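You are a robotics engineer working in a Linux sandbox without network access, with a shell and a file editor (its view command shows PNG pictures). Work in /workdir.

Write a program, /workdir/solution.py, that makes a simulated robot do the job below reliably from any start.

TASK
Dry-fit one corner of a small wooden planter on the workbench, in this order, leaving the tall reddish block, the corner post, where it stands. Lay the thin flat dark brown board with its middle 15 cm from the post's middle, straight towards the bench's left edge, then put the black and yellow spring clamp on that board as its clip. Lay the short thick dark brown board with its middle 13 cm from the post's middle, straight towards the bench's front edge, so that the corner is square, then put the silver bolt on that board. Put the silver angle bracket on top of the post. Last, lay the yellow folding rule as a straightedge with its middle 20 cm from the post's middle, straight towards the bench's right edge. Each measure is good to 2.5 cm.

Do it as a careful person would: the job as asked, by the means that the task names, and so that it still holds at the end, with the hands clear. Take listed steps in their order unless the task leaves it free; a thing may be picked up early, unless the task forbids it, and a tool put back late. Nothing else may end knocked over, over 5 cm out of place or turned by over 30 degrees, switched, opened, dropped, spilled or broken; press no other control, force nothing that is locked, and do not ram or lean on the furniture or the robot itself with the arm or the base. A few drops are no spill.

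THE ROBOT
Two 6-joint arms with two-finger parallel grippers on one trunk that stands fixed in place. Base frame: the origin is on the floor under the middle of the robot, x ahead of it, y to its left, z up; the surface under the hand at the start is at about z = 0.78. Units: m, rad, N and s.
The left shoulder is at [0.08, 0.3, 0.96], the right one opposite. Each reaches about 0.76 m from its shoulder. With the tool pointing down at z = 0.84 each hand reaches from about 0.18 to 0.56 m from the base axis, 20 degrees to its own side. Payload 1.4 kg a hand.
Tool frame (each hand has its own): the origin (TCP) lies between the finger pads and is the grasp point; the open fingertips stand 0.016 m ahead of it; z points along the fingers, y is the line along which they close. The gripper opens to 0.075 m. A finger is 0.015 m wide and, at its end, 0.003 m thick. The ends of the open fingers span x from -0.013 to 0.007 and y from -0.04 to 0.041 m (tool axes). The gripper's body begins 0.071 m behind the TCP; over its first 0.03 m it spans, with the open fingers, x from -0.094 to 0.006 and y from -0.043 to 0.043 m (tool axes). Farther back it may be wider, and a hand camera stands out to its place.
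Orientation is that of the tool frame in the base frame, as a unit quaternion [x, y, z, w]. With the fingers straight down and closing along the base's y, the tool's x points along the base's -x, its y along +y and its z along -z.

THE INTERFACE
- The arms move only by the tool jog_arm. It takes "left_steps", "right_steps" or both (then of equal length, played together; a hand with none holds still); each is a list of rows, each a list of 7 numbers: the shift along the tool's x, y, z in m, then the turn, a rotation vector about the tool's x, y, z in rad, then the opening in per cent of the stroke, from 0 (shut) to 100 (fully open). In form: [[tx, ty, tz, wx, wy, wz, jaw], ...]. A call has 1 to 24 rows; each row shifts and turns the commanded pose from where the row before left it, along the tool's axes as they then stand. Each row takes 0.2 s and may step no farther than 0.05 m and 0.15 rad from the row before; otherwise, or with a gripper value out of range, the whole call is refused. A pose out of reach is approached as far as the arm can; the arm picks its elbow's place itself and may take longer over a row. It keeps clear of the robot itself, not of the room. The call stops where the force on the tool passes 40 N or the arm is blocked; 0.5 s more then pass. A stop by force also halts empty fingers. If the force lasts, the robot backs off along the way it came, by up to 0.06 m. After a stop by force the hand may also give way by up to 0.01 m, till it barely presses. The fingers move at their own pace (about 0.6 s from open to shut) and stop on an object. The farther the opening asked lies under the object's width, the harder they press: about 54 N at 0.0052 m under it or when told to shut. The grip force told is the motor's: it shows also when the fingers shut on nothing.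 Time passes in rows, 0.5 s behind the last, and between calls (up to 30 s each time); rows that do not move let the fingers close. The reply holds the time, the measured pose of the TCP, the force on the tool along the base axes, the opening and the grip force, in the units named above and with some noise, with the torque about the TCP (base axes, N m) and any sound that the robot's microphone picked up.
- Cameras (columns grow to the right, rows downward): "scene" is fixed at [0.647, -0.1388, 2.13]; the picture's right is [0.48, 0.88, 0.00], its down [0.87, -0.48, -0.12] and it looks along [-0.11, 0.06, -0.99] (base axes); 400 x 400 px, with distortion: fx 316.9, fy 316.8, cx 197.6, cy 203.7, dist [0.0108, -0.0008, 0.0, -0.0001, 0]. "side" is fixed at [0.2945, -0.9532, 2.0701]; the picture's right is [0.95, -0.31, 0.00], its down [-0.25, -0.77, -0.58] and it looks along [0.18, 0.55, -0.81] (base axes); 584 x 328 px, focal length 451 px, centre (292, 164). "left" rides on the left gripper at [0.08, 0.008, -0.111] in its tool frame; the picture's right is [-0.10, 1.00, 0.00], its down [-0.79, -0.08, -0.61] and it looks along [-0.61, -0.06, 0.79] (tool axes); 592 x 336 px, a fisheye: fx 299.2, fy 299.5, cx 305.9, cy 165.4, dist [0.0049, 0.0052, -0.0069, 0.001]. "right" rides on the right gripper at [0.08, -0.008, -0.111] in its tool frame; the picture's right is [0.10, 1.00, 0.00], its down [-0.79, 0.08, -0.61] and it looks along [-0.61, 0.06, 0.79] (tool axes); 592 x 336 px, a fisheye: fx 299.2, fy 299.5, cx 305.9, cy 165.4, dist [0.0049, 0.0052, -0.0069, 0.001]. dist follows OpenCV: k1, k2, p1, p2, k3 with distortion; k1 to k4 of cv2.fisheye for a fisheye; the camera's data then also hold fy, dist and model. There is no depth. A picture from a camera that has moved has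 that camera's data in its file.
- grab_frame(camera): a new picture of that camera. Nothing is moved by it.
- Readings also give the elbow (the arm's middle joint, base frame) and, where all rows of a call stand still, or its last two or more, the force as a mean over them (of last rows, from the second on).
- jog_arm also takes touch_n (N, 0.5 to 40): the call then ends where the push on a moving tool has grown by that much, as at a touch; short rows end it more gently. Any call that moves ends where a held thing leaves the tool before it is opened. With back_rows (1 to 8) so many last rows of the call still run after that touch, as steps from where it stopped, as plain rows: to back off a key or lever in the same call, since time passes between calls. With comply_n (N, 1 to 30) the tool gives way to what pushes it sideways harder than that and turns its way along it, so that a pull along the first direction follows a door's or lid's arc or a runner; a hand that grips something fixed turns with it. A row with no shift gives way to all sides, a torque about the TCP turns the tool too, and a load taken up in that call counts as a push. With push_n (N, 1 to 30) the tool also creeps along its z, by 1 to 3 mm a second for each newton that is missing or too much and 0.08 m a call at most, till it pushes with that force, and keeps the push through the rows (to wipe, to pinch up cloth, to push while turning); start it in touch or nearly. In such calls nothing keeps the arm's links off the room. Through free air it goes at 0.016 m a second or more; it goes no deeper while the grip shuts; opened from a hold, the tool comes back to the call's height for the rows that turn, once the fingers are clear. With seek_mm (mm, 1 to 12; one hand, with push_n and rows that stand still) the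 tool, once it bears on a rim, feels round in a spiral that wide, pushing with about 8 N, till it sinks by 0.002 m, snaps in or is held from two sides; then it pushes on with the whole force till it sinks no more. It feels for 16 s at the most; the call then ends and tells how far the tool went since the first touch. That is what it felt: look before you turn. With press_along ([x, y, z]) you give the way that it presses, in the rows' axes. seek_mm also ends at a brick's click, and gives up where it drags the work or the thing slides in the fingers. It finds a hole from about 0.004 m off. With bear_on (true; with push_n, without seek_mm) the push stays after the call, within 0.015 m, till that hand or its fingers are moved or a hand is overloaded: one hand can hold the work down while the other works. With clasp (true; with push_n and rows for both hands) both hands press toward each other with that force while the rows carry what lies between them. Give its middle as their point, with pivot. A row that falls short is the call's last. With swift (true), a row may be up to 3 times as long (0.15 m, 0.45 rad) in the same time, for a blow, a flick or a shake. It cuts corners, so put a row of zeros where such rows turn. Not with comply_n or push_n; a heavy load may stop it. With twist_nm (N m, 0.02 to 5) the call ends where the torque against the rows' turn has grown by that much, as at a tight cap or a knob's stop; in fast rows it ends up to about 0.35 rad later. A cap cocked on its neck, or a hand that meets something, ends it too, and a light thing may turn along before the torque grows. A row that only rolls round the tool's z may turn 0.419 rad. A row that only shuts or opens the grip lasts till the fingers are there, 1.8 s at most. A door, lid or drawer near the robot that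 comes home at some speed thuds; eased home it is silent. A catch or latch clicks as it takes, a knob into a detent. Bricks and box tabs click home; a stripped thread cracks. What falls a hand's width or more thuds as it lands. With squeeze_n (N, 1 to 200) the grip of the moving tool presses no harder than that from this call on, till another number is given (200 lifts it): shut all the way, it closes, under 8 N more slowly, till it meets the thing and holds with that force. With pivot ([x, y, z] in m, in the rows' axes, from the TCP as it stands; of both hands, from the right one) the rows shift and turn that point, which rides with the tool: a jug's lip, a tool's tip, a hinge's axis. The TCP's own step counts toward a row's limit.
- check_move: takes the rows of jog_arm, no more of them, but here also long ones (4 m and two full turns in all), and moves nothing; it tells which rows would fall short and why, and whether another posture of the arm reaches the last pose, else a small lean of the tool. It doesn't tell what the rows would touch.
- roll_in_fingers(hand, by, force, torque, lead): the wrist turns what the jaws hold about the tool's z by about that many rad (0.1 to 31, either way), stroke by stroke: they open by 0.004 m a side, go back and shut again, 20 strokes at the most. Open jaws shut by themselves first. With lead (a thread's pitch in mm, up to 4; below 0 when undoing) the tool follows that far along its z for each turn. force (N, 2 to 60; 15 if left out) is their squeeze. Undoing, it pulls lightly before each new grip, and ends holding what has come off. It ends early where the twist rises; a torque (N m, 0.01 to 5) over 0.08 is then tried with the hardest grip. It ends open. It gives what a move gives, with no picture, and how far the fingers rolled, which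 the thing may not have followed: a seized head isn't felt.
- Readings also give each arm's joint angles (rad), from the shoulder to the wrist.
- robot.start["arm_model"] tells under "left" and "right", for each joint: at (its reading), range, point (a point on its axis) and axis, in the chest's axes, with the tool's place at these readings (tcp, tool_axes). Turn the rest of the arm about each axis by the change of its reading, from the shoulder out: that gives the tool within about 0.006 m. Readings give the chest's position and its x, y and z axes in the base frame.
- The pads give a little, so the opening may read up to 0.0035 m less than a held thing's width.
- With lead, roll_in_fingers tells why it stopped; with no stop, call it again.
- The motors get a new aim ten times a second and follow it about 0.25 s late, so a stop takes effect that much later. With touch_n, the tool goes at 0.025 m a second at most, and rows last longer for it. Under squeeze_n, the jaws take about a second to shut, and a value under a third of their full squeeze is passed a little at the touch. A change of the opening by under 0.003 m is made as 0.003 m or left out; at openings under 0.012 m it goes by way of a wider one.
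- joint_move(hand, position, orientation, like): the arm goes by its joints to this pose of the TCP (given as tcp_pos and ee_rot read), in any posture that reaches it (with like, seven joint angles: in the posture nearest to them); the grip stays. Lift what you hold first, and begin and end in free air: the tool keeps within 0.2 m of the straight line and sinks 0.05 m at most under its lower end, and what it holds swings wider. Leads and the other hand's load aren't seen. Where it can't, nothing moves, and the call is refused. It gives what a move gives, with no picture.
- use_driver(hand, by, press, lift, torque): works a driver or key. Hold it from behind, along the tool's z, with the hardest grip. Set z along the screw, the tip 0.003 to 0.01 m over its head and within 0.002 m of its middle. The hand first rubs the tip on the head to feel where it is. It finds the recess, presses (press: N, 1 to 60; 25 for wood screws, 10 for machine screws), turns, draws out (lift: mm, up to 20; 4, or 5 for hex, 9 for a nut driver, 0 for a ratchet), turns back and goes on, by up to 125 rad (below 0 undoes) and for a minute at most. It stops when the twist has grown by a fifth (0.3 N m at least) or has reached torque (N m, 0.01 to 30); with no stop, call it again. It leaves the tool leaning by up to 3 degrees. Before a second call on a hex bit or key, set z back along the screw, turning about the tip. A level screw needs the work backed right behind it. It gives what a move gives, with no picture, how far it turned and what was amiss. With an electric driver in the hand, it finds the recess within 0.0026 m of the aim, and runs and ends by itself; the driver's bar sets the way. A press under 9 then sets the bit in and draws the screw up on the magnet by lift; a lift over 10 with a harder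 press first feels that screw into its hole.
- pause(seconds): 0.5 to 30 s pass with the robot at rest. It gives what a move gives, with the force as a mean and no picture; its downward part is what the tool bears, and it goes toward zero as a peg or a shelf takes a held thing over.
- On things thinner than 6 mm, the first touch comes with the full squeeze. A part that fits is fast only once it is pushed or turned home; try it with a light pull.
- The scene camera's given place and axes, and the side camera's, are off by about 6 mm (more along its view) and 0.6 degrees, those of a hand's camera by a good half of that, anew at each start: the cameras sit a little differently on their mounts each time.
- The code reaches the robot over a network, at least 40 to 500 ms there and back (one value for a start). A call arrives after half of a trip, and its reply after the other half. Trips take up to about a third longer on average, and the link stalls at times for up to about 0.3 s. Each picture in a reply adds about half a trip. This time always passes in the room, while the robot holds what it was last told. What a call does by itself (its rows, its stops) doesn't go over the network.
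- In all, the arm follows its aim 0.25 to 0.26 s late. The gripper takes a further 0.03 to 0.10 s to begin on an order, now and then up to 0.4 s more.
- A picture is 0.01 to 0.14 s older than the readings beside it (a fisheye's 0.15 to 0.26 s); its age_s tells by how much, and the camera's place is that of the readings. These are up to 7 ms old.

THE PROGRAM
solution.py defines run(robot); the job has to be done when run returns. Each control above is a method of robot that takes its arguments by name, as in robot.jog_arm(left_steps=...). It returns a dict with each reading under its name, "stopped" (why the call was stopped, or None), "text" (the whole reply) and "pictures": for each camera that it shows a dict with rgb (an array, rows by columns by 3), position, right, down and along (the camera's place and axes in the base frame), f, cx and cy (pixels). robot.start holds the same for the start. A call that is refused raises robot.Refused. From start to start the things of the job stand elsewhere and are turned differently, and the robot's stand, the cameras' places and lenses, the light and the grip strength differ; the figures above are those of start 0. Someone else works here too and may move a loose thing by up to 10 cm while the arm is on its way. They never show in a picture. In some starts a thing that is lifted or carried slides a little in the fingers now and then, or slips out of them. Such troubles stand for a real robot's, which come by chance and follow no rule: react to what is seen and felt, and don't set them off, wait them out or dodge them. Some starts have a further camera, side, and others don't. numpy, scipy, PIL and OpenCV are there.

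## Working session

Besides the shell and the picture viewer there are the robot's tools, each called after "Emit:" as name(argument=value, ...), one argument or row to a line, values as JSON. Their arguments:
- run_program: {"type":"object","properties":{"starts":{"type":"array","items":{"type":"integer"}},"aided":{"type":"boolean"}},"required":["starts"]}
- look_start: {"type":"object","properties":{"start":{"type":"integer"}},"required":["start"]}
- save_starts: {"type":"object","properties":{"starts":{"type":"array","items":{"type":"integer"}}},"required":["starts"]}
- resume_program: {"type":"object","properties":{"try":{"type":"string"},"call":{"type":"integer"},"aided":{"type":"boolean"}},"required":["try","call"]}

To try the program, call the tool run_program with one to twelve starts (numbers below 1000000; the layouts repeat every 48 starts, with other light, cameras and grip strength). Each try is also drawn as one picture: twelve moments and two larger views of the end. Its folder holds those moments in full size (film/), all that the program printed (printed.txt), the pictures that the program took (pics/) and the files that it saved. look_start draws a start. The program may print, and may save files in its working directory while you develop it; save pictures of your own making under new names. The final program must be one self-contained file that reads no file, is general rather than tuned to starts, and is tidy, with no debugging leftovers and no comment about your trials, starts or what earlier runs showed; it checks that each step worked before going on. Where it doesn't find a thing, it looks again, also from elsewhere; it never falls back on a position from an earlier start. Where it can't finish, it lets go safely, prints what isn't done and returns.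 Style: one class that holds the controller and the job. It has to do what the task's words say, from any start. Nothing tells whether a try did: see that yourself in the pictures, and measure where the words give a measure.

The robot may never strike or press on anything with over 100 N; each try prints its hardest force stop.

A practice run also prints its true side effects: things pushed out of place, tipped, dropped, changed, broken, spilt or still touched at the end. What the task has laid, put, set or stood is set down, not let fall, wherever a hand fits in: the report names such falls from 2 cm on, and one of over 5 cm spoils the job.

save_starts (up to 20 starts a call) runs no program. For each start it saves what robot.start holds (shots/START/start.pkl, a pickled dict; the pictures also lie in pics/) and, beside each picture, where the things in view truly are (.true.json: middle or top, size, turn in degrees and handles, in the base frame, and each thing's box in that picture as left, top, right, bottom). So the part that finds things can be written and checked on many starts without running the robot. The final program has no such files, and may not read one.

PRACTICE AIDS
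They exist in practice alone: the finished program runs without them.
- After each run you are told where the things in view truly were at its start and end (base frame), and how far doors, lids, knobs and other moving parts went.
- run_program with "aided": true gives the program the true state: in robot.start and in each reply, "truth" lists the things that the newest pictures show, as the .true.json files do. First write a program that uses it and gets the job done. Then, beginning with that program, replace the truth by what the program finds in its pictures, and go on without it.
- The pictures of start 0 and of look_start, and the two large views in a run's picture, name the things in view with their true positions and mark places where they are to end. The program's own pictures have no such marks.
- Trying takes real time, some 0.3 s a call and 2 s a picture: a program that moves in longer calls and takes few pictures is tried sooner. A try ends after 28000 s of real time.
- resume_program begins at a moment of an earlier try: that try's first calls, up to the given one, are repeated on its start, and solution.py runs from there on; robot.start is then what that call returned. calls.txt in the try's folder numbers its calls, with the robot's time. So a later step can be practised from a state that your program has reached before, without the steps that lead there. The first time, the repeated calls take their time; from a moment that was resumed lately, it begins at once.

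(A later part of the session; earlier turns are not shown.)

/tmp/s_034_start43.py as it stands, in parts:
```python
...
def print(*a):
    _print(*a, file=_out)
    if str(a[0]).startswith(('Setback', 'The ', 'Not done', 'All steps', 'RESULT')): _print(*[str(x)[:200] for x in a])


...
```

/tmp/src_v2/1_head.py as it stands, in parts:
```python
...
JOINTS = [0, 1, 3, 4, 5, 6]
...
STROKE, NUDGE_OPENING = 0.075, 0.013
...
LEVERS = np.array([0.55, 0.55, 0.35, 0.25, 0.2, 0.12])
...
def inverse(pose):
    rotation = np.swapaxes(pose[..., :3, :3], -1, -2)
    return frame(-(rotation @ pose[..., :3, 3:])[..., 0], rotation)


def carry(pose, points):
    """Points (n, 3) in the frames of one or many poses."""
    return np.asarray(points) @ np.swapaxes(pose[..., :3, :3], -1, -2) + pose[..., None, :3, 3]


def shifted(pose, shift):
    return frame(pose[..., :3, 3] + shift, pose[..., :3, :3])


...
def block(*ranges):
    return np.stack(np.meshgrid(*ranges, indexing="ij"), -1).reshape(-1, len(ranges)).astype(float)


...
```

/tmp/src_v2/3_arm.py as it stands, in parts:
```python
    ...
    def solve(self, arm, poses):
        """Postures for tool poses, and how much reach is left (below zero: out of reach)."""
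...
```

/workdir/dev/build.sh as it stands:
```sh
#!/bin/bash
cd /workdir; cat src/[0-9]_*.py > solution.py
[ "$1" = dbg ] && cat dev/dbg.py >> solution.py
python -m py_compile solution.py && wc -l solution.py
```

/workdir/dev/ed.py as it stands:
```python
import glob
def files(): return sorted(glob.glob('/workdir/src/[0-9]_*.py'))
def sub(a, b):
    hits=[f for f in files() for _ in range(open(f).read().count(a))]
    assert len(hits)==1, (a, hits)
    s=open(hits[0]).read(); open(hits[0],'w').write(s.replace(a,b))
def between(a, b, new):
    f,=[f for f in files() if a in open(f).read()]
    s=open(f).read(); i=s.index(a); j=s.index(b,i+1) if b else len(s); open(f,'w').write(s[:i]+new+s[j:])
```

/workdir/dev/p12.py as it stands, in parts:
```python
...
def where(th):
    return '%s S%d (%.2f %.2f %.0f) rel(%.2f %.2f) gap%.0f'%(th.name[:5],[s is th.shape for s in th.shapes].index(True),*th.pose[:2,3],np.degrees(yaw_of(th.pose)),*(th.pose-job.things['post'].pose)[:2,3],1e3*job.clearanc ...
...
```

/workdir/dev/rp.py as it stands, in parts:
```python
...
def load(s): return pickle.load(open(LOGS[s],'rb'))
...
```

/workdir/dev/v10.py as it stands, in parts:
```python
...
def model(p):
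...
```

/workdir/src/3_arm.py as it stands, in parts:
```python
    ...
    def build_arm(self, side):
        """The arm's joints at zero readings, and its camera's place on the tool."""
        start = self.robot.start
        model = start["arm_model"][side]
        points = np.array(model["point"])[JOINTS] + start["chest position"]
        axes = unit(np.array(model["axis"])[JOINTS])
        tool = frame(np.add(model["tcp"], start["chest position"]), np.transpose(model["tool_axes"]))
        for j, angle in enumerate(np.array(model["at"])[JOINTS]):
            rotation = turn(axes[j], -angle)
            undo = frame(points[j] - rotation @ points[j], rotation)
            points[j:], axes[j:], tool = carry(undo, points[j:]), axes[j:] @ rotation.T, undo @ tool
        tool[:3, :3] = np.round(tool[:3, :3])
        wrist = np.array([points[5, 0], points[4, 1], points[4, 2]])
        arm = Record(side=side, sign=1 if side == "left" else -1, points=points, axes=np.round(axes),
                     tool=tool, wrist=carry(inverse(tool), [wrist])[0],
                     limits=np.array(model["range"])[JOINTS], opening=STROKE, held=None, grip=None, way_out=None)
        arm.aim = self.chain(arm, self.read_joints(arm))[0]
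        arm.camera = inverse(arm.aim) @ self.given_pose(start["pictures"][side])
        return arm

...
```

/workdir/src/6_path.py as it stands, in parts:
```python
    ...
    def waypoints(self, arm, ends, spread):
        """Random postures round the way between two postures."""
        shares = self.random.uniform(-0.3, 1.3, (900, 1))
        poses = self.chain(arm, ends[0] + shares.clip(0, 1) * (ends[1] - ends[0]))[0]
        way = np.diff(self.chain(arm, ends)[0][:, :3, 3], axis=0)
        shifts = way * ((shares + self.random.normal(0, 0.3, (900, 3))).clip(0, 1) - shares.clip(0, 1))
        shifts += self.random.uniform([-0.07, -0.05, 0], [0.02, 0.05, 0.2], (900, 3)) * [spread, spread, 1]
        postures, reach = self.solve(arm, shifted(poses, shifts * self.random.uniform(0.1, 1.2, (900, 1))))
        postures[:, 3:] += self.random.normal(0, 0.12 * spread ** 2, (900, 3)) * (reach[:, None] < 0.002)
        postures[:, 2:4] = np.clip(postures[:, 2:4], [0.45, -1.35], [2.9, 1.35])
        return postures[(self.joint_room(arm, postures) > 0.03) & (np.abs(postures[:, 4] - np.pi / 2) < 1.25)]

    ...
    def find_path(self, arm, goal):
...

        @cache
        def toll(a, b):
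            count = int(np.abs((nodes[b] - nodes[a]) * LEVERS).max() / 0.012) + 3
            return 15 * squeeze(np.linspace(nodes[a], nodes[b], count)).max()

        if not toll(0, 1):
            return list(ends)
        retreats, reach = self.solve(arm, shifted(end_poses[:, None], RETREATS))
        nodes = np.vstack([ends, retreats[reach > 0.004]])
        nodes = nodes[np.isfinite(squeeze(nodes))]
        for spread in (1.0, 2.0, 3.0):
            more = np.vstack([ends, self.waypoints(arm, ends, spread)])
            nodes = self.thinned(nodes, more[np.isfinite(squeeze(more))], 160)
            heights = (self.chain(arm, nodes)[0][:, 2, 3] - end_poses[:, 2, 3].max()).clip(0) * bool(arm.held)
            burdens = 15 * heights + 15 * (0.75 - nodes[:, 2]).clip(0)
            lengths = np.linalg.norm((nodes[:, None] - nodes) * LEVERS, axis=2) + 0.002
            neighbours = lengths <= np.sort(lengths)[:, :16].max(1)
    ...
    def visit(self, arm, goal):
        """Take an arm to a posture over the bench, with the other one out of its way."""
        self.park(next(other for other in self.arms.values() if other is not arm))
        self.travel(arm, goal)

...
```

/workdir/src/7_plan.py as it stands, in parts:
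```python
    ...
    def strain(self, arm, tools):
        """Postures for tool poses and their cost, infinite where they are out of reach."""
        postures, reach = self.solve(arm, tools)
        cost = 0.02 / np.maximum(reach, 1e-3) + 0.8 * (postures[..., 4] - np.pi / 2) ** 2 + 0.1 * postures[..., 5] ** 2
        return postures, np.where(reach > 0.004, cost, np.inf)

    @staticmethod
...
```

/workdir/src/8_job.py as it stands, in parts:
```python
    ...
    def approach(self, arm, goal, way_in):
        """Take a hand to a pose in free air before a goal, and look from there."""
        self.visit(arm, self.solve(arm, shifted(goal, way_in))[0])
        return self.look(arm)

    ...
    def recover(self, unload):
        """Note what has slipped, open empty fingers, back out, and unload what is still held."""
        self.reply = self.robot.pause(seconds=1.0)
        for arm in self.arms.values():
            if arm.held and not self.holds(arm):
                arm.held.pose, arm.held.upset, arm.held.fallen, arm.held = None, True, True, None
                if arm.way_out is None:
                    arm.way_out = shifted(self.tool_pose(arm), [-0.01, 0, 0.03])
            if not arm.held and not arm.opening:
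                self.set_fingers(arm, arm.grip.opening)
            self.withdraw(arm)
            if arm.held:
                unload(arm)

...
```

```bash
cd /workdir; PYTHONPATH=dev python - <<'EOF'
from ed import *
sub('''        retreats, reach = self.solve(arm, shifted(end_poses[:, None], RETREATS))
''','''        retreats = shifted(end_poses[:, None], block((-0.13, -0.06, 0), (-0.03, 0, 0.03), (0.005, 0.035)))
        retreats, reach = self.solve(arm, retreats)
''')
EOF
dev/build.sh; cd dev; OMP_NUM_THREADS=1 python fp.py 034_start43; (OMP_NUM_THREADS=1 timeout 500 python w1.py s $(seq 0 22) > /tmp/w_new_a.txt 2>&1 &) ; OMP_NUM_THREADS=1 timeout 500 python w1.py s $(seq 23 44) > /tmp/w_new_b.txt 2>&1; sleep 10; cat /tmp/w_new_a.txt /tmp/w_new_b.txt
```

```text
1756 solution.py
[[ 0.79  0.66  1.53  0.86  1.6   0.27]
 [ 0.15  1.17  0.58  1.38  1.47 -1.42]]
[[0.334 0.013 0.83 ]
 [0.571 0.252 0.833]]
room [ 31.  32.  31.  14.  -2. -14. -24. -38. -32. -10.  13.]
post [ 60.  60.  52.  25.   1. -13. -17. -15. -13.  -1.  29.] [ 60.  60.  60.  39.  14.  -7. -24. -38. -32. -10.  20.]
thick board [60. 60. 60. 60. 60. 60. 60. 60. 60. 60. 60.] [31. 38. 49. 60. 60. 60. 60. 60. 60. 60. 60.]
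obstacle [60. 60. 60. 60. 60. 60. 60. 60. 60. 51. 47.] [60. 60. 60. 60. 60. 60. 60. 60. 60. 57. 27.]
floor [34. 36. 37. 39. 40. 40. 40. 40. 39. 38. 37.]
[[0.334, 0.013, 0.83], [0.398, 0.151, 0.842], [0.441, 0.252, 0.868], [0.477, 0.282, 0.858], [0.511, 0.252, 0.838], [0.54, 0.262, 0.839], [0.571, 0.252, 0.833]] 0.4s
[[0.334, 0.013, 0.83], [0.379, 0.161, 0.844], [0.441, 0.252, 0.868], [0.483, 0.298, 0.851], [0.511, 0.252, 0.838], [0.546, 0.262, 0.838], [0.571, 0.252, 0.833]] 0.5s
[[0.334, 0.013, 0.83], [0.418, 0.152, 0.852], [0.441, 0.222, 0.868], [0.459, 0.273, 0.845], [0.511, 0.252, 0.838], [0.535, 0.245, 0.843], [0.556, 0.258, 0.834], [0.571, 0.252, 0.833]] 0.4s
5 0.57  carry thin (x1.8 str34 hi84) to brack(x1.0 str62 hi0)
6 0.57  carry thin (x1.5 str0 hi23) carry thick(x2.3 str0 hi24) carry bolt(x1.6 str0 hi40)
11 0.53  carry thin (x1.8 str0 hi86)
16 0.66  carry clamp(x1.1 str0 hi81) carry brack(x2.2 str0 hi5)
17 0.46  carry thick(x1.4 str0 hi10)
18 0.58  carry brack(x1.8 str0 hi12)
23 0.54  carry thin (x1.5 str0 hi10)
24 0.56  carry bolt(x1.5 str0 hi18)
26 0.51  carry thin (x1.7 str0 hi19)
28 0.50  carry bolt(x1.4 str0 hi37)
29 0.51  carry thin (x1.5 str0 hi6)
30 0.49  carry bolt(x1.5 str0 hi6)
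36 0.52  carry bolt(x1.6 str0 hi47)
43 0.59  carry thin (x1.4 str19 hi71)
paths 543 none 0 ratio 1.047 stretched>60mm 0 high>8cm 0 mean high 3.0 time 0.07 max 0.7
```

```bash
cd /workdir/dev; cat /tmp/w_new_a.txt | tail -4; (OMP_NUM_THREADS=1 timeout 570 python w1.py n 0 46 > /tmp/w_new_n.txt 2>&1 &) ; OMP_NUM_THREADS=1 timeout 570 python w1.py f 0 45 > /tmp/w_new_f.txt 2>&1; cat /tmp/w_new_n.txt /tmp/w_new_f.txt
```

```text
16 0.66  carry clamp(x1.1 str0 hi81) carry brack(x2.2 str0 hi5)
17 0.46  carry thick(x1.4 str0 hi10)
18 0.58  carry brack(x1.8 str0 hi12)
paths 580 none 0 ratio 1.049 stretched>60mm 1 high>8cm 3 mean high 3.4 time 0.07 max 0.8
3 0.55  carry thick(x1.9 str0 hi46)
5 0.55  to clamp(x1.0 str61 hi0) carry bolt(x1.5 str0 hi21)
6 0.65  carry clamp(x1.1 str0 hi81)
8 0.63  carry bolt(x1.6 str0 hi12)
10 0.52  carry bolt(x1.5 str0 hi8)
12 0.58  carry thin (x2.5 str0 hi30)
15 0.55  carry bolt(x1.9 str0 hi5)
19 0.58  carry thin (x1.8 str0 hi39) carry bolt(x1.5 str0 hi1)
20 0.62  carry bolt(x1.8 str0 hi17)
23 0.54  carry bolt(x1.7 str0 hi0)
32 0.58  carry thin (x1.9 str0 hi35)
33 0.61  carry thin (x1.5 str0 hi43) carry bolt(x1.8 str0 hi48)
35 0.64  carry clamp(x1.8 str0 hi149) carry clamp(x1.8 str0 hi176)
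37 0.56  carry bolt(x1.5 str0 hi17)
39 0.53  carry bolt(x1.7 str0 hi45)
43 0.59  carry bolt(x1.5 str0 hi5)
1 0.74  carry clamp(x1.2 str0 hi81)
2 0.63  carry bolt(x1.7 str0 hi11)
3 0.60  NUDGE
4 0.71  carry clamp(x3.2 str0 hi56)
9 0.70  carry brack(x1.9 str0 hi5)
10 0.61  NUDGE
11 0.72  carry clamp(x2.4 str0 hi6)
13 0.58  carry bolt(x1.7 str0 hi5)
14 0.76  FAIL thin board
15 0.72  carry clamp(x2.2 str0 hi13)
19 0.73  carry clamp(x1.3 str0 hi40)
20 0.71  carry clamp(x1.8 str0 hi21)
21 0.73  carry clamp(x1.3 str0 hi91)
23 0.71  carry clamp(x1.4 str0 hi34)
25 0.74  carry clamp(x2.1 str0 hi7)
31 0.73  NUDGE
34 0.75  carry clamp(x2.3 str0 hi27)
35 0.76  NUDGE NUDGE
40 0.73  carry clamp(x1.4 str0 hi48)
41 0.74  carry clamp(x1.4 str0 hi11)
42 0.71  carry clamp(x1.5 str0 hi34)
paths 1228 none 0 ratio 1.043 stretched>60mm 0 high>8cm 2 mean high 2.4 time 0.06 max 0.8
```

```bash
cd /workdir; cat dev/force.py | head -30; cat dev/dbg.py | head -70; grep -n -i "stop\|Setback" runs/034_start43/printed.txt | head -20
```

```text
_plain_step, _plain_ease, _plain_slides = _Debug.plan_step, _Debug.ease, _Debug.slides
def _step(s, th):
    if th.name in SEATS and not hasattr(th, 'forced') and th.pose[0, 3] > {'clamp': .56, 'bolt': .62, 'bracket': .62}[th.name]:
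        th.forced = s.force = True
        return None
    return _plain_step(s, th)
def _ease(s, th, pose):
    if getattr(s, 'force', False):
        s.force = False
        return 0
    return _plain_ease(s, th, pose)
_Debug.plan_step, _Debug.ease = _step, _ease
_Debug.slides = lambda s, th, b: list(_plain_slides(s, th, b))[::3 if hasattr(th, 'forced') else 1]


_out, _print = open('log.txt', 'w'), print


def print(*a):
    _print(*a, file=_out)
    if str(a[0]).startswith(('Setback', 'The ', 'Not done', 'All steps', 'RESULT')): _print(*[str(x)[:200] for x in a])


class _Log:
    def __init__(s, robot):
        s.r, s.start, s.Refused, s.calls, s.truth, s.t = robot, robot.start, robot.Refused, [], {}, 0
        s.note(robot.start)
    def note(s, out):
        names = {'cherry block': 'post', 'spring clamp': 'clamp', 'angle bracket': 'bracket', 'folding rule': 'rule', 'bolt': 'bolt'}
        s.t = out.get('t', s.t)
        for t in out.get('truth', []) or []:
            n = names.get(t['name'])
            if t['name'] == 'walnut offcut': n = 'thin board' if max(t['size']) > .135 else 'thick board'
            if n: s.truth[n] = t
    def __getattr__(s, name):
        def call(**k):
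            out = getattr(s.r, name)(**k)
            s.calls.append((name, k, out)); s.note(out)
            if out.get('stopped'): print('Setback (stop at call %d)' % len(s.calls)); print('   [%d] STOP %s' % (len(s.calls), out['stopped']))
            return out
        return call
    def save(s):
        import pickle
        pickle.dump((s.start, s.calls), open('log.pkl', 'wb'))


class _Debug(PlanterCorner):
    def say(s, *a): print('[%d %.0fs]' % (len(s.robot.calls), s.robot.t), *a)
    def true(s, n):
        t = s.robot.truth.get(n)
        if t is None: return None
        p = flat_pose(*t['centre'][:2], t['centre'][2] - t['size'][2] / 2, np.radians(t['yaw']))
        return p @ frame([-0.002, -0.022, 0]) if n == 'clamp' else p
    def err(s, th, pose=None):
        pose = th.pose if pose is None else pose
        tp, post = s.true(th.name), s.true('post')
        if pose is None: return 'LOST'
        if tp is None or post is None or s.things['post'].pose is None: return '(%.3f %.3f %.0f)' % (*pose[:2, 3], np.degrees(yaw_of(pose)))
        d = (pose - tp)[:3, 3] - (0 if th.name == 'post' else (s.things['post'].pose - post)[:3, 3]); per = th.shape.period
        return '(%.0f %.0f %.0fd%s%s)' % (d[0] * 1e3, d[1] * 1e3, np.degrees((yaw_of(pose) - yaw_of(tp) + per / 2) % per - per / 2), ' z%.0f' % (d[2] * 1e3) if abs(d[2]) > .012 else '', ' S%d' % [x is th.shape for x in th.shapes].index(True) if th.shape is not th.shapes[0] else '')
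    def state(s): return ' '.join('%s%s%s' % (n[:5], '*' if th.checked else '', s.err(th)) for n, th in s.things.items())
    def survey(s):
        super().survey(); s.say('survey', s.state())
    def sweep(s, *a):
        super().sweep(*a); s.say('sweep ', s.state(), 'S', (s.calibration[:4] * 1e3).round(0))
    def adopt(s, th, found, *a):
        s.say('   adopt', th.name, found and '%.2f/%.2f %s' % (found.score, found.sight, s.err(th, found.pose) if th.shape else ''))
        return super().adopt(th, found, *a)
    def track(s, th, view):
        if th.pose is not None and (th.checked or th.name in SEATS):
            ch = view.tones - s.scene.tones; ch = np.abs(sample(ch, s.project(view, carry(th.pose, th.shape.skin))) - np.median(ch, (0, 1))).mean()
            if ch > .03: s.say('   track', th.name, 'change %.3f' % ch, 'score %.2f/%.2f' % tuple(x[0] for x in s.outline_match(view, s.visible_part(view, th, th.pose), th.shape, th.pose[None], 0.002)))
        super().track(th, view)
    def search(s, th, views):
        f = super().search(th, views)
        if th.pose is not None and (th.checked or th.name in SEATS) and f: s.say('   rival', th.name, '%.2f' % f.score, s.err(th, f.pose))
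        return f
    def look(s, arm):
        before = s.tool_pose(arm); v = super().look(arm)
        s.say('   look', arm.side, 'reg' if v.registered else 'UNREGISTERED', ((s.tool_pose(arm) - before)[:3, 3] * 1e3).round(1), 'h%.0f' % ((v.pose[2, 3] - .78) * 1e3)); return v
    def fit(s, th, shape, guess, views, span, *a, **k):
        f = super().fit(th, shape, guess, views, span, *a, **k)
        if len(views) == 1 and views[0].fisheye and span < .02: s.say('   fit', th.name, '%.2f/%.2f' % (f.score, f.sight), 'was', s.err(th, guess), 'now', s.err(th, f.pose))
1:Setback (stop at call 43)
2:Setback: stopped in row 2 (left hand): the force on the tool passed its limit at 40 N (the readings are from after the stop); the commanded pose is now the measured one
3:Setback: no free way for the left arm
4:Setback: no free way for the left arm
5:Setback: no free way for the left arm
6:Setback (stop at call 127)
7:Setback: stopped in row 19 (left hand): the force on the tool passed its limit at 40 N (the readings are from after the stop); the commanded pose is now the measured one
8:Setback: no free way for the left arm
9:Setback: no free way for the left arm
10:Setback: no free way for the left arm
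11:Setback (stop at call 213)
12:Setback: stopped in row 4 (left hand): the force on the tool passed its limit at 40 N (the readings are from after the stop); the commanded pose is now the measured one
13:Setback: no free way for the left arm
14:Setback: no free way for the left arm
15:Setback: no free way for the left arm
```

```bash
cd /workdir; ls runs/*/log.pkl | wc -l; du -ch runs/*/log.pkl | tail -1; cat > dev/el.py <<'EOF'
import pickle,glob,numpy as np,sys
R=[]
for f in sorted(glob.glob('/workdir/runs/0[23]*/log.pkl'))[-60:]:
    try: st,calls=pickle.load(open(f,'rb'))
    except Exception as e: continue
    for i,(n,k,o) in enumerate(calls):
        if n!='jog_arm': continue
        for s in ('left','right'):
            if s+'_steps' in k:
                e=o[s+'_joint angles'][3]; F=np.linalg.norm(o[s+'_contact_force']); R.append((e,F))
                if o['stopped'] and 'force' in o['stopped']: print(f[14:26],i+1,s,np.round(o[s+'_joint angles'],2),np.round(o[s+'_contact_force']))
R=np.array(R)
for a,b in zip([0,.45,.5,.55,.6,.65,.7,.8,.9,1.1,1.5],[.45,.5,.55,.6,.65,.7,.8,.9,1.1,1.5,3]):
    m=(R[:,0]>=a)&(R[:,0]<b)
    if m.any(): print(a,b,m.sum(),np.percentile(R[m,1],[50,90,100]).round(1))
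EOF
python dev/el.py
```

```text
100
3.0G	total
034_start43/ 43 left [ 0.21  0.96  0.    0.52  1.22  1.48 -0.94] [14. -3.  2.]
034_start43/ 127 left [0.13 1.21 0.   0.56 1.18 1.54 0.6 ] [15. -2. -0.]
034_start43/ 213 left [ 0.25  1.    0.    0.52  1.22  1.74 -0.35] [ 2.  0. -6.]
0 0.45 2 [1.5 1.5 1.5]
0.45 0.5 2 [ 8.6 11.4 12.1]
0.5 0.55 26 [ 7.2 12.3 15. ]
0.55 0.6 35 [ 8.6 15.4 16.2]
0.6 0.65 55 [ 9.8 15.8 16.8]
0.65 0.7 79 [ 7.  14.7 18.5]
0.7 0.8 253 [ 6.  13.7 17.8]
0.8 0.9 285 [ 6.8 13.  17.1]
0.9 1.1 1087 [ 5.8 11.8 16.1]
1.1 1.5 1608 [ 4.5  9.3 14.5]
1.5 3 2227 [ 3.7  6.1 35.5]
```

```bash
cd /workdir; PYTHONPATH=dev python - <<'EOF'
from ed import *
sub('''                     tool=tool, wrist=carry(inverse(tool), [wrist])[0],
                     limits=np.array(model["range"])[JOINTS], opening=STROKE, held=None, grip=None, way_out=None)
''','''                     tool=tool, wrist=carry(inverse(tool), [wrist])[0], limits=np.array(model["range"])[JOINTS],
                     opening=STROKE, held=None, grip=None, way_out=None, balks=[])
''')
sub('''        return postures, np.where(reach > 0.004, cost, np.inf)
''','''        for balk in arm.balks:
            cost += 4 * np.exp(-(((postures - balk) * LEVERS / 0.06) ** 2).sum(-1))
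        return postures, np.where(reach > 0.004, cost, np.inf)
''')
sub('''        """Postures for tool poses and their cost, infinite where they are out of reach."""''',
    '''        """Postures for tool poses and their cost, higher where the arm has balked and infinite out of reach."""''')
sub('''        """Take a hand to a pose in free air before a goal, and look from there."""
        self.visit(arm, self.solve(arm, shifted(goal, way_in))[0])
''','''        """Take a hand to a pose in free air before a goal, and look from there. A goal not got to is remembered."""
        arm.balks.append(self.solve(arm, goal)[0])
        self.visit(arm, self.solve(arm, shifted(goal, way_in))[0])
        arm.balks.pop()
''')
sub('''                arm.held.pose, arm.held.upset, arm.held.fallen, arm.held = None, True, True, None
''','''                arm.held.pose, arm.held.upset, arm.held.fallen, arm.held, arm.balks = None, True, True, None, []
''')
sub("np.clip(postures[:, 2:4], [0.45, -1.35], [2.9, 1.35])","np.clip(postures[:, 2:4], [0.58, -1.35], [2.9, 1.35])")
EOF
dev/build.sh dbg; awk 'length>120' src/*; grep -n "find_path\|def approach\|def travel" dev/dbg.py; cd dev;  OMP_NUM_THREADS=1 timeout 500 python w1.py s 5 8 16 27 41 43 38
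```

```text
1876 solution.py
5 0.57  carry thin (x1.8 str34 hi84) to brack(x1.0 str62 hi0)
16 0.66  carry clamp(x1.1 str0 hi81)
paths 181 none 0 ratio 1.044 stretched>60mm 1 high>8cm 2 mean high 3.9 time 0.07 max 0.7
```

Emit:
run_program(
  starts=[43,91,5,23,41],
  aided=true,
)

```text
start 43: the program ran to its end; ended at 452 s after 187 calls; force stops 0; side effects: none; picture: runs/036_start43/film.png
truly, at the start (base frame, m): walnut offcut middle [0.34, 0.067, 0.79], turned -90.0 degrees; workbench top top [0.61, 0.16, 0.78], turned -90.0 degrees; spring clamp middle [0.455, 0.313, 0.792], turned -96.0 degrees; walnut offcut middle [0.44, -0.128, 0.8], turned 0.0 degrees; bolt middle [0.52, -0.334, 0.789], turned 85.0 degrees; angle bracket middle [0.644, -0.184, 0.81], turned 77.0 degrees; cherry block middle [0.591, 0.072, 0.845], turned -90.0 degrees; folding rule middle [0.416, -0.328, 0.797], turned -90.0 degrees; wood screw middle [0.606, 0.356, 0.809], turned -48.0 degrees; peg holder middle [0.6, 0.424, 0.826], turned -85.0 degrees; pencil middle [0.701, -0.38, 0.784], turned -90.0 degrees; wood screw middle [0.629, 0.64, 0.809], turned -47.0 degrees
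truly, at the end (base frame, m): walnut offcut middle [0.583, 0.223, 0.79], turned -90.0 degrees; workbench top top [0.61, 0.16, 0.78], turned -90.0 degrees; spring clamp middle [0.586, 0.209, 0.812], turned -180.0 degrees; walnut offcut middle [0.463, 0.074, 0.8], turned 180.0 degrees; bolt middle [0.459, 0.075, 0.829], turned -172.0 degrees; angle bracket middle [0.589, 0.073, 0.94], turned 121.0 degrees; cherry block middle [0.591, 0.072, 0.845], turned -90.0 degrees; folding rule middle [0.589, -0.126, 0.797], turned 88.0 degrees
truly, parts that move: clamp pad slides from -18 (shut) to 120 (open) mm: -0 at the start, -0 to -0 on the way, -0 at the end; clamp screw turns from 0 (shut) to 360 (open) degrees: -0 at the start, -0 to -0 on the way, -0 at the end; right bench drawer slides from 0 (shut) to 360 (open) mm: 0 at the start, 0 to 0 on the way, 0 at the end
All steps are done and measured.
RESULT post 0 | thin  -8,1,0d,h20 clamp 3,-14,z22 thick 2,2,0d,h40 bolt -4,1,z29 brack -2,1,z95 rule -2,2,-2d,h34

start 91: the program ran to its end; ended at 412 s after 183 calls; force stops 0; side effects: none; picture: runs/036_start91/film.png
truly, at the start (base frame, m): walnut offcut middle [0.34, 0.067, 0.79], turned -90.0 degrees; workbench top top [0.61, 0.16, 0.78], turned -90.0 degrees; spring clamp middle [0.455, 0.313, 0.792], turned -96.0 degrees; walnut offcut middle [0.44, -0.128, 0.8], turned 0.0 degrees; bolt middle [0.52, -0.334, 0.789], turned 85.0 degrees; angle bracket middle [0.644, -0.184, 0.81], turned 77.0 degrees; cherry block middle [0.591, 0.072, 0.845], turned -90.0 degrees; folding rule middle [0.416, -0.328, 0.797], turned -90.0 degrees; wood screw middle [0.606, 0.356, 0.809], turned -48.0 degrees; peg holder middle [0.6, 0.424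, 0.826], turned -85.0 degrees; pencil middle [0.701, -0.38, 0.784], turned -90.0 degrees; wood screw middle [0.629, 0.64, 0.809], turned -47.0 degrees
truly, at the end (base frame, m): walnut offcut middle [0.586, 0.221, 0.79], turned -90.0 degrees; workbench top top [0.61, 0.16, 0.78], turned -90.0 degrees; spring clamp middle [0.589, 0.21, 0.812], turned -177.0 degrees; walnut offcut middle [0.461, 0.075, 0.8], turned 0.0 degrees; bolt middle [0.459, 0.078, 0.829], turned -171.0 degrees; angle bracket middle [0.591, 0.072, 0.94], turned 121.0 degrees; cherry block middle [0.591, 0.072, 0.845], turned -90.0 degrees; folding rule middle [0.579, -0.131, 0.797], turned 89.0 degrees
truly, parts that move: clamp pad slides from -18 (shut) to 120 (open) mm: -0 at the start, -0 to -0 on the way, -0 at the end; clamp screw turns from 0 (shut) to 360 (open) degrees: -0 at the start, -0 to -0 on the way, -0 at the end; right bench drawer slides from 0 (shut) to 360 (open) mm: 0 at the start, 0 to 0 on the way, 0 at the end
All steps are done and measured.
RESULT post 0 | thin  -5,-1,0d,h20 clamp 3,-11,z22 thick 0,3,0d,h40 bolt -2,3,z29 brack 0,0,z95 rule -12,-3,-1d,h34

start 5: the program ran to its end; ended at 414 s after 169 calls; force stops 0; side effects: none; picture: runs/036_start5/film.png
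truly, at the start (base frame, m): walnut offcut middle [0.365, 0.0, 0.79], turned -90.0 degrees; workbench top top [0.66, 0.06, 0.78], turned -90.0 degrees; spring clamp middle [0.445, 0.191, 0.792], turned -154.0 degrees; walnut offcut middle [0.499, -0.108, 0.8], turned 0.0 degrees; bolt middle [0.613, -0.407, 0.789], turned 19.0 degrees; angle bracket middle [0.603, -0.115, 0.81], turned -94.0 degrees; cherry block middle [0.575, -0.013, 0.845], turned -90.0 degrees; folding rule middle [0.351, -0.353, 0.797], turned -90.0 degrees; left bench drawer middle [0.525, 0.322, 0.645], slid to 0.0 (shut 0.0, open 0.36); right bench drawer middle [0.525, -0.203, 0.645], slid to 0.0 (shut 0.0, open 0.36); wood screw middle [0.694, 0.302, 0.809], turned -48.0 degrees; peg holder middle [0.688, 0.37, 0.826], turned -85.0 degrees; wood screw middle [0.682, 0.438, 0.809], turned -85.0 degrees; pencil middle [0.751, -0.48, 0.784], turned -90.0 degrees; wood screw middle [0.717, 0.586, 0.809], turned -47.0 degrees
truly, at the end (base frame, m): walnut offcut middle [0.573, 0.137, 0.79], turned -89.0 degrees; workbench top top [0.66, 0.06, 0.78], turned -90.0 degrees; spring clamp middle [0.576, 0.124, 0.812], turned -177.0 degrees; walnut offcut middle [0.442, -0.015, 0.8], turned -1.0 degrees; bolt middle [0.444, -0.013, 0.829], turned -2.0 degrees; angle bracket middle [0.574, -0.013, 0.94], turned -149.0 degrees; cherry block middle [0.575, -0.013, 0.845], turned -90.0 degrees; folding rule middle [0.577, -0.215, 0.797], turned 90.0 degrees
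truly, parts that move: left bench drawer slides from 0 (shut) to 360 (open) mm: 0 at the start, 0 to 0 on the way, 0 at the end; right bench drawer slides from 0 (shut) to 360 (open) mm: 0 at the start, 0 to 0 on the way, 0 at the end; clamp pad slides from -18 (shut) to 120 (open) mm: -0 at the start, -0 to -0 on the way, -0 at the end; clamp screw turns from 0 (shut) to 360 (open) degrees: -0 at the start, -0 to -0 on the way, -0 at the end
All steps are done and measured.
RESULT post 0 | thin  -2,0,1d,h20 clamp 3,-13,z22 thick -3,-2,-1d,h40 bolt 2,2,z29 brack -1,0,z95 rule 2,-2,0d,h34

start 23: the program ran to its end; ended at 440 s after 210 calls; force stops 0; side effects: none; picture: runs/036_start23/film.png
truly, at the start (base frame, m): walnut offcut middle [0.334, 0.074, 0.79], turned -90.0 degrees; workbench top top [0.66, 0.16, 0.78], turned -90.0 degrees; spring clamp middle [0.515, 0.129, 0.792], turned 3.0 degrees; walnut offcut middle [0.448, -0.148, 0.8], turned 0.0 degrees; bolt middle [0.565, -0.292, 0.789], turned 10.0 degrees; angle bracket middle [0.55, -0.155, 0.81], turned 137.0 degrees; cherry block middle [0.538, 0.001, 0.845], turned -90.0 degrees; folding rule middle [0.449, -0.346, 0.797], turned -90.0 degrees; peg holder middle [0.65, 0.401, 0.826], turned -85.0 degrees; wood screw middle [0.644, 0.469, 0.809], turned -85.0 degrees; right bench drawer middle [0.525, -0.103, 0.645], slid to 0.0 (shut 0.0, open 0.36); pencil middle [0.751, -0.38, 0.784], turned -90.0 degrees; wood screw middle [0.679, 0.617, 0.809], turned -47.0 degrees
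truly, at the end (base frame, m): walnut offcut middle [0.54, 0.152, 0.79], turned -91.0 degrees; workbench top top [0.66, 0.16, 0.78], turned -90.0 degrees; spring clamp middle [0.543, 0.154, 0.812], turned 0.0 degrees; walnut offcut middle [0.408, 0.006, 0.8], turned 179.0 degrees; bolt middle [0.41, 0.01, 0.829], turned -3.0 degrees; angle bracket middle [0.538, 0.004, 0.94], turned -148.0 degrees; cherry block middle [0.538, 0.001, 0.845], turned -90.0 degrees; folding rule middle [0.537, -0.195, 0.797], turned 89.0 degrees
truly, parts that move: right bench drawer slides from 0 (shut) to 360 (open) mm: 0 at the start, 0 to 0 on the way, 0 at the end; left bench drawer slides from 0 (shut) to 360 (open) mm: 0 at the start, 0 to 0 on the way, 0 at the end; clamp screw turns from 0 (shut) to 360 (open) degrees: -0 at the start, -0 to -0 on the way, -0 at the end; clamp pad slides from -18 (shut) to 120 (open) mm: -0 at the start, -0 to -0 on the way, -0 at the end
All steps are done and measured.
RESULT post 0 | thin  2,1,-1d,h20 clamp 3,2,z22 thick -0,5,-1d,h40 bolt 2,4,z29 brack 0,3,z95 rule -1,4,-1d,h34

start 41: the program ran to its end; ended at 586 s after 251 calls; force stops 0; side effects: none; picture: runs/036_start41/film.png
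truly, at the start (base frame, m): walnut offcut middle [0.403, 0.362, 0.79], turned -90.0 degrees; workbench top top [0.71, 0.16, 0.78], turned -90.0 degrees; spring clamp middle [0.575, 0.224, 0.792], turned 67.0 degrees; walnut offcut middle [0.478, -0.092, 0.8], turned 0.0 degrees; bolt middle [0.616, -0.081, 0.789], turned 103.0 degrees; angle bracket middle [0.77, -0.123, 0.81], turned 112.0 degrees; cherry block middle [0.758, 0.088, 0.845], turned -90.0 degrees; folding rule middle [0.574, -0.196, 0.797], turned -90.0 degrees; left bench drawer middle [0.575, 0.422, 0.645], slid to 0.0 (shut 0.0, open 0.36); right bench drawer middle [0.575, -0.103, 0.645], slid to 0.0 (shut 0.0, open 0.36); wood screw middle [0.744, 0.402, 0.809], turned -48.0 degrees; peg holder middle [0.738, 0.47, 0.826], turned -85.0 degrees; wood screw middle [0.732, 0.538, 0.809], turned -85.0 degrees; pencil middle [0.801, -0.38, 0.784], turned -90.0 degrees
truly, at the end (base frame, m): walnut offcut middle [0.757, 0.242, 0.79], turned -91.0 degrees; workbench top top [0.71, 0.16, 0.78], turned -90.0 degrees; spring clamp middle [0.756, 0.262, 0.812], turned 16.0 degrees; walnut offcut middle [0.626, 0.092, 0.8], turned 0.0 degrees; bolt middle [0.625, 0.094, 0.829], turned 179.0 degrees; angle bracket middle [0.743, 0.082, 0.94], turned 112.0 degrees; cherry block middle [0.758, 0.088, 0.845], turned -90.0 degrees; folding rule middle [0.754, -0.11, 0.797], turned 90.0 degrees
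truly, parts that move: left bench drawer slides from 0 (shut) to 360 (open) mm: 0 at the start, 0 to 0 on the way, 0 at the end; right bench drawer slides from 0 (shut) to 360 (open) mm: 0 at the start, 0 to 0 on the way, 0 at the end; clamp pad slides from -18 (shut) to 120 (open) mm: -0 at the start, -0 to -0 on the way, -0 at the end; clamp screw turns from 0 (shut) to 360 (open) degrees: -0 at the start, -0 to -0 on the way, -0 at the end; light switch turns from -25 (shut) to 25 (open) degrees: 25 at the start, 25 to 25 on the way, 25 at the end
All steps are done and measured.
RESULT post 0 | thin  -1,4,-1d,h20 clamp -1,20,z22 thick -2,4,0d,h40 bolt -1,2,z29 brack -15,-6,z95 rule -4,2,0d,h34
```

```bash
cd /workdir; dev/build.sh; mkdir -p bak7; cp src/* bak7/; cp solution.py solution_v3.py; cat src/2_shapes.py
```

```text
1760 solution.py
def plank(length, width, height, colour):
    """A model: its coloured convex parts, its grips (a point, the way to close, the width, a cost), and
    its marks, which are points that show fine detail, each followed by six plain points round it."""
    spots = np.linspace(-1, 1, 9) * min(length / 2 - 0.014, 0.066)
    grips = [((x, 0, 0), way, span, 0) for x in spots for way, span in (((0, 1, 0), width), ((0, 0, 1), height))]
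    return [(block(*np.outer([length, width, height], [-0.5, 0.5])), colour)], grips, []


def spring_clamp():
    parts = [(block((0.059, 0.078), (-0.0065, 0.0065), (-0.011, 0.011)), YELLOW)]
    for sign in (-1, 1):
        spine = [(x, sign * y, 0) for x, y in
                 ((0.066, 0.011), (0.048, 0.019), (0.008, 0.021), (-0.026, 0.0255), (-0.066, 0.036))]
        parts.append((rod((-0.028, 0.0365 * sign, 0), (-0.074, 0.04 * sign, 0), 0.0075, 0.012), YELLOW))
        parts += [(rod(start, end, 0.007, 0.012), BLACK) for start, end in zip(spine, spine[1:])]
    handles = [((-0.045, 0.0355 * sign, 0), (0.14 * sign, 0.99, 0), 0.016, 0) for sign in (-1, 1)]
    return parts, [((0.018, 0, 0), (0, 1, 0), 0.057, 0)] + handles, []


def bolt():
    parts = [(rod((-0.029, 0, 0), (-0.021, 0, 0), 0.0098, 0.0098, 6), SILVER),
             (rod((-0.021, 0, -0.0005), (0.029, 0, -0.003), 0.005, 0.005), SILVER)]
    beyond = block((-0.042, 0.042), (0,), (-0.006,))
    marks = [[(x, 0, 0), *beyond, *block((x - 0.006, x + 0.006), (-0.019, 0.019), (-0.006,))]
             for x in np.linspace(-0.024, 0.024, 5)]
    return parts, [((-0.003, 0, -0.0015), (0, 1, 0), 0.01, 0), ((0, 0, -0.002), (1, 0, 0), 0.058, 0)], marks


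def angle_bracket():
    parts = [(block((-0.027, 0.03), (-0.02, 0.02), (0, 0.003)), SILVER),
             (block((-0.03, -0.027), (-0.02, 0.02), (0, 0.06)), SILVER)]
    grips = [((-0.0285, 0, along), (0, 1, 0), 0.04, 0) for along in (0.036, 0.016)]
    for across, along, cost in ((0, 0.042, 0), (-0.014, 0.052, 12), (0.014, 0.052, 12)):
        grips += [((-0.0285, across, along), (1, 0, 0), 0.003, cost),
                  ((along - 0.03, across, 0.0015), (0, 0, 1), 0.003, cost)]
    ring = 0.007 * np.array([(0, 0)] + [(np.cos(angle), np.sin(angle)) for angle in np.arange(0.5, 6) * np.pi / 3])
    holes = (np.array([(0.024, -0.008), (0.038, 0.008), (0.052, -0.008)])[:, None] + ring).reshape(-1, 2)
    marks = [(along - 0.03, across, 0.002) for along, across in holes]
    marks += [(-0.0285, across, along) for along, across in holes]
    return parts, grips, marks


# The directions for which it is worked out what a thing hides of itself.
SIGHT_LINES = unit(block(np.arange(-5.9, 6.2), np.arange(-5.8, 6.3), (2.1, 4.7, 11.3)))

# Each thing's parts and grips, and the rotation vectors of the ways in which it may lie.
AS_IS, ON_SIDE, ON_OTHER_SIDE = (0, 0, 0), (np.pi / 2, 0, 0), (-np.pi / 2, 0, 0)
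ON_OTHER_LEG, AS_ROOF = (np.pi / 2 ** 0.5, 0, np.pi / 2 ** 0.5), (0, 3 * np.pi / 4, 0)
MODELS = {
    "thin board": (plank(0.16, 0.06, 0.02, WALNUT), [AS_IS, ON_SIDE]),
    "post": (plank(0.1, 0.08, 0.13, CHERRY), [AS_IS]),
    "thick board": (plank(0.11, 0.05, 0.04, WALNUT), [AS_IS, ON_SIDE]),
    "rule": (plank(0.233, 0.017, 0.034, YELLOW), [AS_IS, ON_SIDE]),
    "clamp": (spring_clamp(), [AS_IS]),
    "bracket": (angle_bracket(), [AS_IS, ON_OTHER_LEG, ON_SIDE, ON_OTHER_SIDE, AS_ROOF]),
    "bolt": (bolt(), [AS_IS]),
}

# The job in its order. A thing goes on another one, or on the bench at an offset from the
# post (ahead, to the left) with its length along that offset.
STEPS = {"thin board": (0.0, 0.15), "clamp": "thin board", "thick board": (-0.13, 0.0),
         "bolt": "thick board", "bracket": "post", "rule": (0.0, -0.2)}

# The score of a fit that shows a thing beyond doubt in one close view.
PROOF = {**dict.fromkeys(MODELS, 0.38), "bracket": 0.41, "bolt": 0.52}

# The point of a thing that goes over the middle of the one it is put on.
SEATS = {"clamp": (0.0, 0.013), "bolt": (-0.003, 0.0), "bracket": (-0.003, 0.0)}

# Where the left hand goes to look over the bench (the right one mirrored): x, y, z, turn, tilt.
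LOOKOUTS = [(0.4, 0.28, 0.97, -0.17, 0.0), (0.47, 0.26, 0.975, -1.66, 0.09),
            (0.41, 0.1, 0.98, 0.96, 0.09), (0.52, 0.18, 0.98, -0.35, 0.42)]


class Setback(Exception):
    """A move didn't go as planned, so the bench has to be looked at again."""


class PlanterCorner:
    """The controller and the job."""

    def __init__(self, robot):
        self.robot, self.reply = robot, robot.start
        self.random = np.random.default_rng(0)
        self.calibration, self.doubt = np.zeros(len(SPREAD)), np.diag(SPREAD ** 2)
        self.arms = {side: self.build_arm(side) for side in SIDES}
        self.things = {name: self.build_thing(name) for name in MODELS}
        rows, columns = np.indices(MAP_SHAPE) * MAP_CELL
        self.cells = np.dstack([rows + MAP_ORIGIN[0], columns + MAP_ORIGIN[1], 0 * rows + BENCH_Z])
        self.overhead = self.given_pose(robot.start["pictures"]["scene"])
        self.trunk = self.crate(np.eye(4), (-0.3, -0.37, 0), (0.11, 0.37, 0.93))
        self.bench = self.map = self.scene = None
        self.clutter, self.done = [], set()

    # ------------------------------------------------------------------ shapes

    def build_thing(self, name):
        """A thing's record. It is upset if it may lie another way up, fallen if it has left the fingers,
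        and stuck if no way was found to carry it."""
        model, ways = MODELS[name]
        shapes = [self.build_shape(*model, way) for way in ways]
        return Record(name=name, shapes=shapes, shape=shapes[0], pose=None, checked=False, touched=False,
                      upset=False, fallen=False, stuck=False, moves=0, looks=0, misses=[])

    def build_shape(self, parts, grips, marks, way):
        """A thing lying one way, with its origin under its middle."""
        rotation = Rotation.from_rotvec(way).as_matrix()
        corners = np.vstack([part for part, _ in parts]) @ rotation.T
        low, high = corners.min(0), corners.max(0)
        move = frame([*-(low + high)[:2] / 2, -low[2]], rotation)
        parts = [(carry(move, part), colour) for part, colour in parts]
        shape = Record(parts=parts, size=high - low, edges=self.edge_samples(parts),
                       boxes=np.array([[part.min(0), part.max(0)] for part, _ in parts]),
                       marks=carry(move, np.reshape(marks, (-1, 7, 3))), period=np.pi if len(parts) == 1 else 2 * np.pi)
        shape.edges_shown = self.unhidden(parts, shape.edges.points, 0.004)
        shape.marks_shown = self.unhidden(parts, shape.marks[:, 0], 0.012)
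        shape.skin = np.vstack([shape.edges.points[::2]] + [
            block(*[np.arange(start + 0.008, end - 0.004, 0.014) for start, end in box.T[:2]], box[:1, 2])
            for box in shape.boxes])
        shape.grasps = self.build_grasps(shape, [(carry(move, [point])[0], rotation @ closing, *rest)
                                                 for point, closing, *rest in grips])
        return shape

    @staticmethod
    def edge_samples(parts):
        """Points along the parts' edges, with the faces that meet there."""
        hulls, found = [ConvexHull(part) for part, _ in parts], []
        spacing = np.clip(np.ptp(np.vstack([part for part, _ in parts]), axis=0).max() / 18, 0.003, 0.008)
        for hull, (part, colour) in zip(hulls, parts):
            for face, neighbours in enumerate(hull.neighbors):
                for other in neighbours[neighbours > face]:
                    first, second = hull.equations[[face, other], :3]
                    if first @ second > 0.99:
                        continue
                    start, end = part[np.intersect1d(hull.simplices[face], hull.simplices[other])]
                    length = np.linalg.norm(end - start)
                    count = int(np.ceil(length / spacing))
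                    for point in start + np.outer((np.arange(count) + 0.5) / count, end - start):
                        if not any((rest.equations @ [*point, 1]).max() < 0.001 for rest in hulls if rest is not hull):
                            found.append((point, (end - start) / count, first, second, colour))
        return Record(**dict(zip(("points", "steps", "first", "second", "colours"), map(np.array, zip(*found)))))

    @staticmethod
    def unhidden(parts, points, depth):
        """For each sight line, which of some points the parts cover by less than some depth."""
        shown = True
        for part, _ in parts:
            planes = ConvexHull(part).equations
            rates = (SIGHT_LINES @ planes[:, :3].T)[:, None]
            crossings = -(points @ planes[:, :3].T + planes[:, 3] + 0.0005) / rates
            enters, leaves = np.where(rates < 0, crossings, 0).max(2), np.where(rates > 0, crossings, np.inf).min(2)
            shown &= leaves < enters.clip(depth)
        return shown

    def build_grasps(self, shape, grips):
        """Ways to take a thing, in its own frame: the tool's pose as it closes and once it holds."""
        index, flip, tilt, lean, skew, spare, depth = block(
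            range(len(grips)), (0, np.pi), np.radians([*range(-24, 61, 6), 64]), np.arange(-4, 5) * 0.15,
            np.arange(-3, 4) * 0.3, (0.034, 0.014), (0.016, 0.006)).T
        points, closing, widths, costs = (np.array(column)[index.astype(int)] for column in zip(*grips))
        openings = np.minimum(widths + spare + 0.02 * np.hypot(skew, lean), STROKE)
        floor = np.clip(0.25 * points[:, 2] - 0.0005, 0.001, 0.004) + 0.0075 * np.abs(np.sin(tilt))
        room = (points[:, 2] - floor - openings / 2 * np.abs(np.sin(lean))) / np.cos(tilt)
        beyond = np.minimum(depth, room)
        swing = np.abs(skew) * (shape.size[0] / 2 + np.abs(points[:, 0]))
        aligns = (np.abs(lean) < 0.31) & (np.abs(tilt * lean) < 0.065) & (skew * lean == 0)
        aligns &= swing <= 0.045 * (widths < 0.045)
        aligns |= (widths < 0.005) & (np.hypot(lean, skew / 1.5) < 0.7)
        costs = (costs + 2 * (tilt - 0.1) ** 2 + (np.hypot(*points.T[:2]) / 0.045) ** 2 + 14 * np.abs(lean)
                 + np.abs(skew) * (8 + 40 * (widths > 0.0195)) + 1.5 * (spare < 0.02) + 1.5 * (depth < 0.01)
                 + 1.5 * (np.abs(closing[:, 0]) > 0.9))
        yaw = np.arctan2(closing[:, 1], closing[:, 0]) - np.pi / 2 + flip
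        poses, holds = (frame(points, axes) @ frame(np.c_[0 * yaw + 0.0015, 0 * yaw, beyond - FINGER[0, 0]])
                        for axes in (tool_axes(yaw + skew, tilt, lean), tool_axes(yaw, tilt)))
        usable = aligns & (np.abs(closing[:, 2]) < 0.1) & (widths < 0.065) & (room > 0.012 * (depth < 0.01))
        hand = carry(poses[usable], self.hand_points(openings[usable])).astype(np.float32)
        free = (hand[..., 2].min(1) > 0) & (hand[:, -CAMERA_POINTS:, 2].min(1) > 0.008)
        free &= self.distance(shape.boxes, hand).min(1) > 0.003
        usable[usable] = free
        return Record(poses=poses[usable], holds=holds[usable], widths=widths[usable], openings=openings[usable],
                      costs=costs[usable], exits=self.exits_from(shape, poses[usable], hand[free]))

    def exits_from(self, shape, poses, hand):
        """For each grasp, the shifts straight up and back along the fingers that take the hand clear of the thing."""
        outline = np.array([[shape.boxes[:, 0].min(0), shape.boxes[:, 1].max(0)]])
        exits = []
        for ways in (np.tile([0, 0, 1.0], (len(poses), 1)), unit([0, 0, 0.3] - poses[:, :3, 2])):
            lengths = np.full((len(poses), 1), 0.035)
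            for _ in range(8):
                lengths[self.distance(outline, hand + (ways * lengths)[:, None]).min(1) < 0.016] += 0.008
            exits.append(ways * lengths)
        return np.stack(exits, 1)

    @staticmethod
    def hand_points(opening):
        """Points on the fingers, the gripper's body and last the camera, in the tool frame."""
        depths = np.array([0.016, 0.008, 0, -0.012, -0.025, -0.04, -0.054, -0.068])
        rears, thicknesses = (np.interp(-depths, -FINGER[:, 0], FINGER[:, column]) for column in (1, 2))
        fingers = np.vstack([block(np.linspace(rear, FINGER_FRONT, int((FINGER_FRONT - rear) / 0.02) + 2),
                                   (-thick, -1e-6, 1e-6, thick), (z,))
                             for z, rear, thick in zip(depths, rears, thicknesses)])
        body = block(np.linspace(-0.096, 0.006, 5), np.linspace(-0.043, 0.043, 4), (-0.07, -0.097))
        stalk, camera = block((0.02, 0.045), (0,), (-0.12,)), block((0.07, 0.1), (-0.022, 0.022), (-0.105, -0.138))
        points = np.vstack([fingers, body, stalk, camera])
        outward = np.sign(points) * [0, 0.5, 0] * (np.arange(len(points)) < len(fingers))[:, None]
        return points + np.multiply.outer(opening, outward)

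    def fingertips(self, opening):
        points = self.hand_points(opening)
        return points[points[:, 2] == FINGER[0, 0]]

    def arm_spheres(self, arm, joints, opening):
        """Spheres that cover an arm from its elbow on, the wrist's first."""
        tool, places = self.chain(arm, joints)
        wrist = carry(tool, [arm.wrist + [0, 0, 0.045], arm.wrist])
        shares = np.linspace(0, 1, 6)[:, None]
        forearm = places[..., 3:4, :] * (1 - shares) + places[..., 2:3, :] * shares
        hand = carry(tool, self.hand_points(opening))
        radii = np.r_[0.04, 0.05, 0.05, [0.045] * 5, np.zeros(hand.shape[-2])]
        return np.concatenate([wrist, forearm, hand], -2), radii

    @staticmethod
    def distance(boxes, points):
        """How far points lie outside the nearest of some boxes."""
        nearest = np.inf
        for low, high in boxes:
            x, y, z = (np.maximum(low[k] - points[..., k], points[..., k] - high[k]) for k in range(3))
            outside = np.sqrt(np.maximum(x, 0) ** 2 + np.maximum(y, 0) ** 2 + np.maximum(z, 0) ** 2)
            nearest = np.minimum(nearest, outside + np.minimum(np.maximum(np.maximum(x, y), z), 0))
        return nearest

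    def clearance(self, points, bodies, radii=0.0):
        """For each of many sets of points, the gap to the nearest body, up to 6 cm."""
        gaps = np.full(len(points), 0.06)
        low, high = (points - np.reshape(radii, (-1, 1))).min(1), (points + np.reshape(radii, (-1, 1))).max(1)
        for body in bodies:
            corners = carry(body.pose, block(*np.c_[body.shape.boxes[:, 0].min(0), body.shape.boxes[:, 1].max(0)]))
            near = np.maximum(corners.min(0) - high, low - corners.max(0)).max(1) < gaps
            if near.any():
                local = (points[near] - body.pose[:3, 3]) @ body.pose[:3, :3]
                gaps[near] = np.minimum(gaps[near], (self.distance(body.shape.boxes, local) - radii).min(1))
        return gaps

    @staticmethod
    def crate(pose, low, high):
        return Record(name="obstacle", pose=pose, shape=Record(boxes=np.array([[low, high]], float)))

    def bodies(self, *left_out):
        """All that is known to stand on the bench, but for the things named."""
        return [thing for thing in self.things.values()
                if thing.pose is not None and thing.name not in left_out] + self.clutter

    def on_bench(self, points, margin):
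        low, high = self.bench
        return ((points[..., :2] > low + margin) & (points[..., :2] < high - margin)).all(-1)
```

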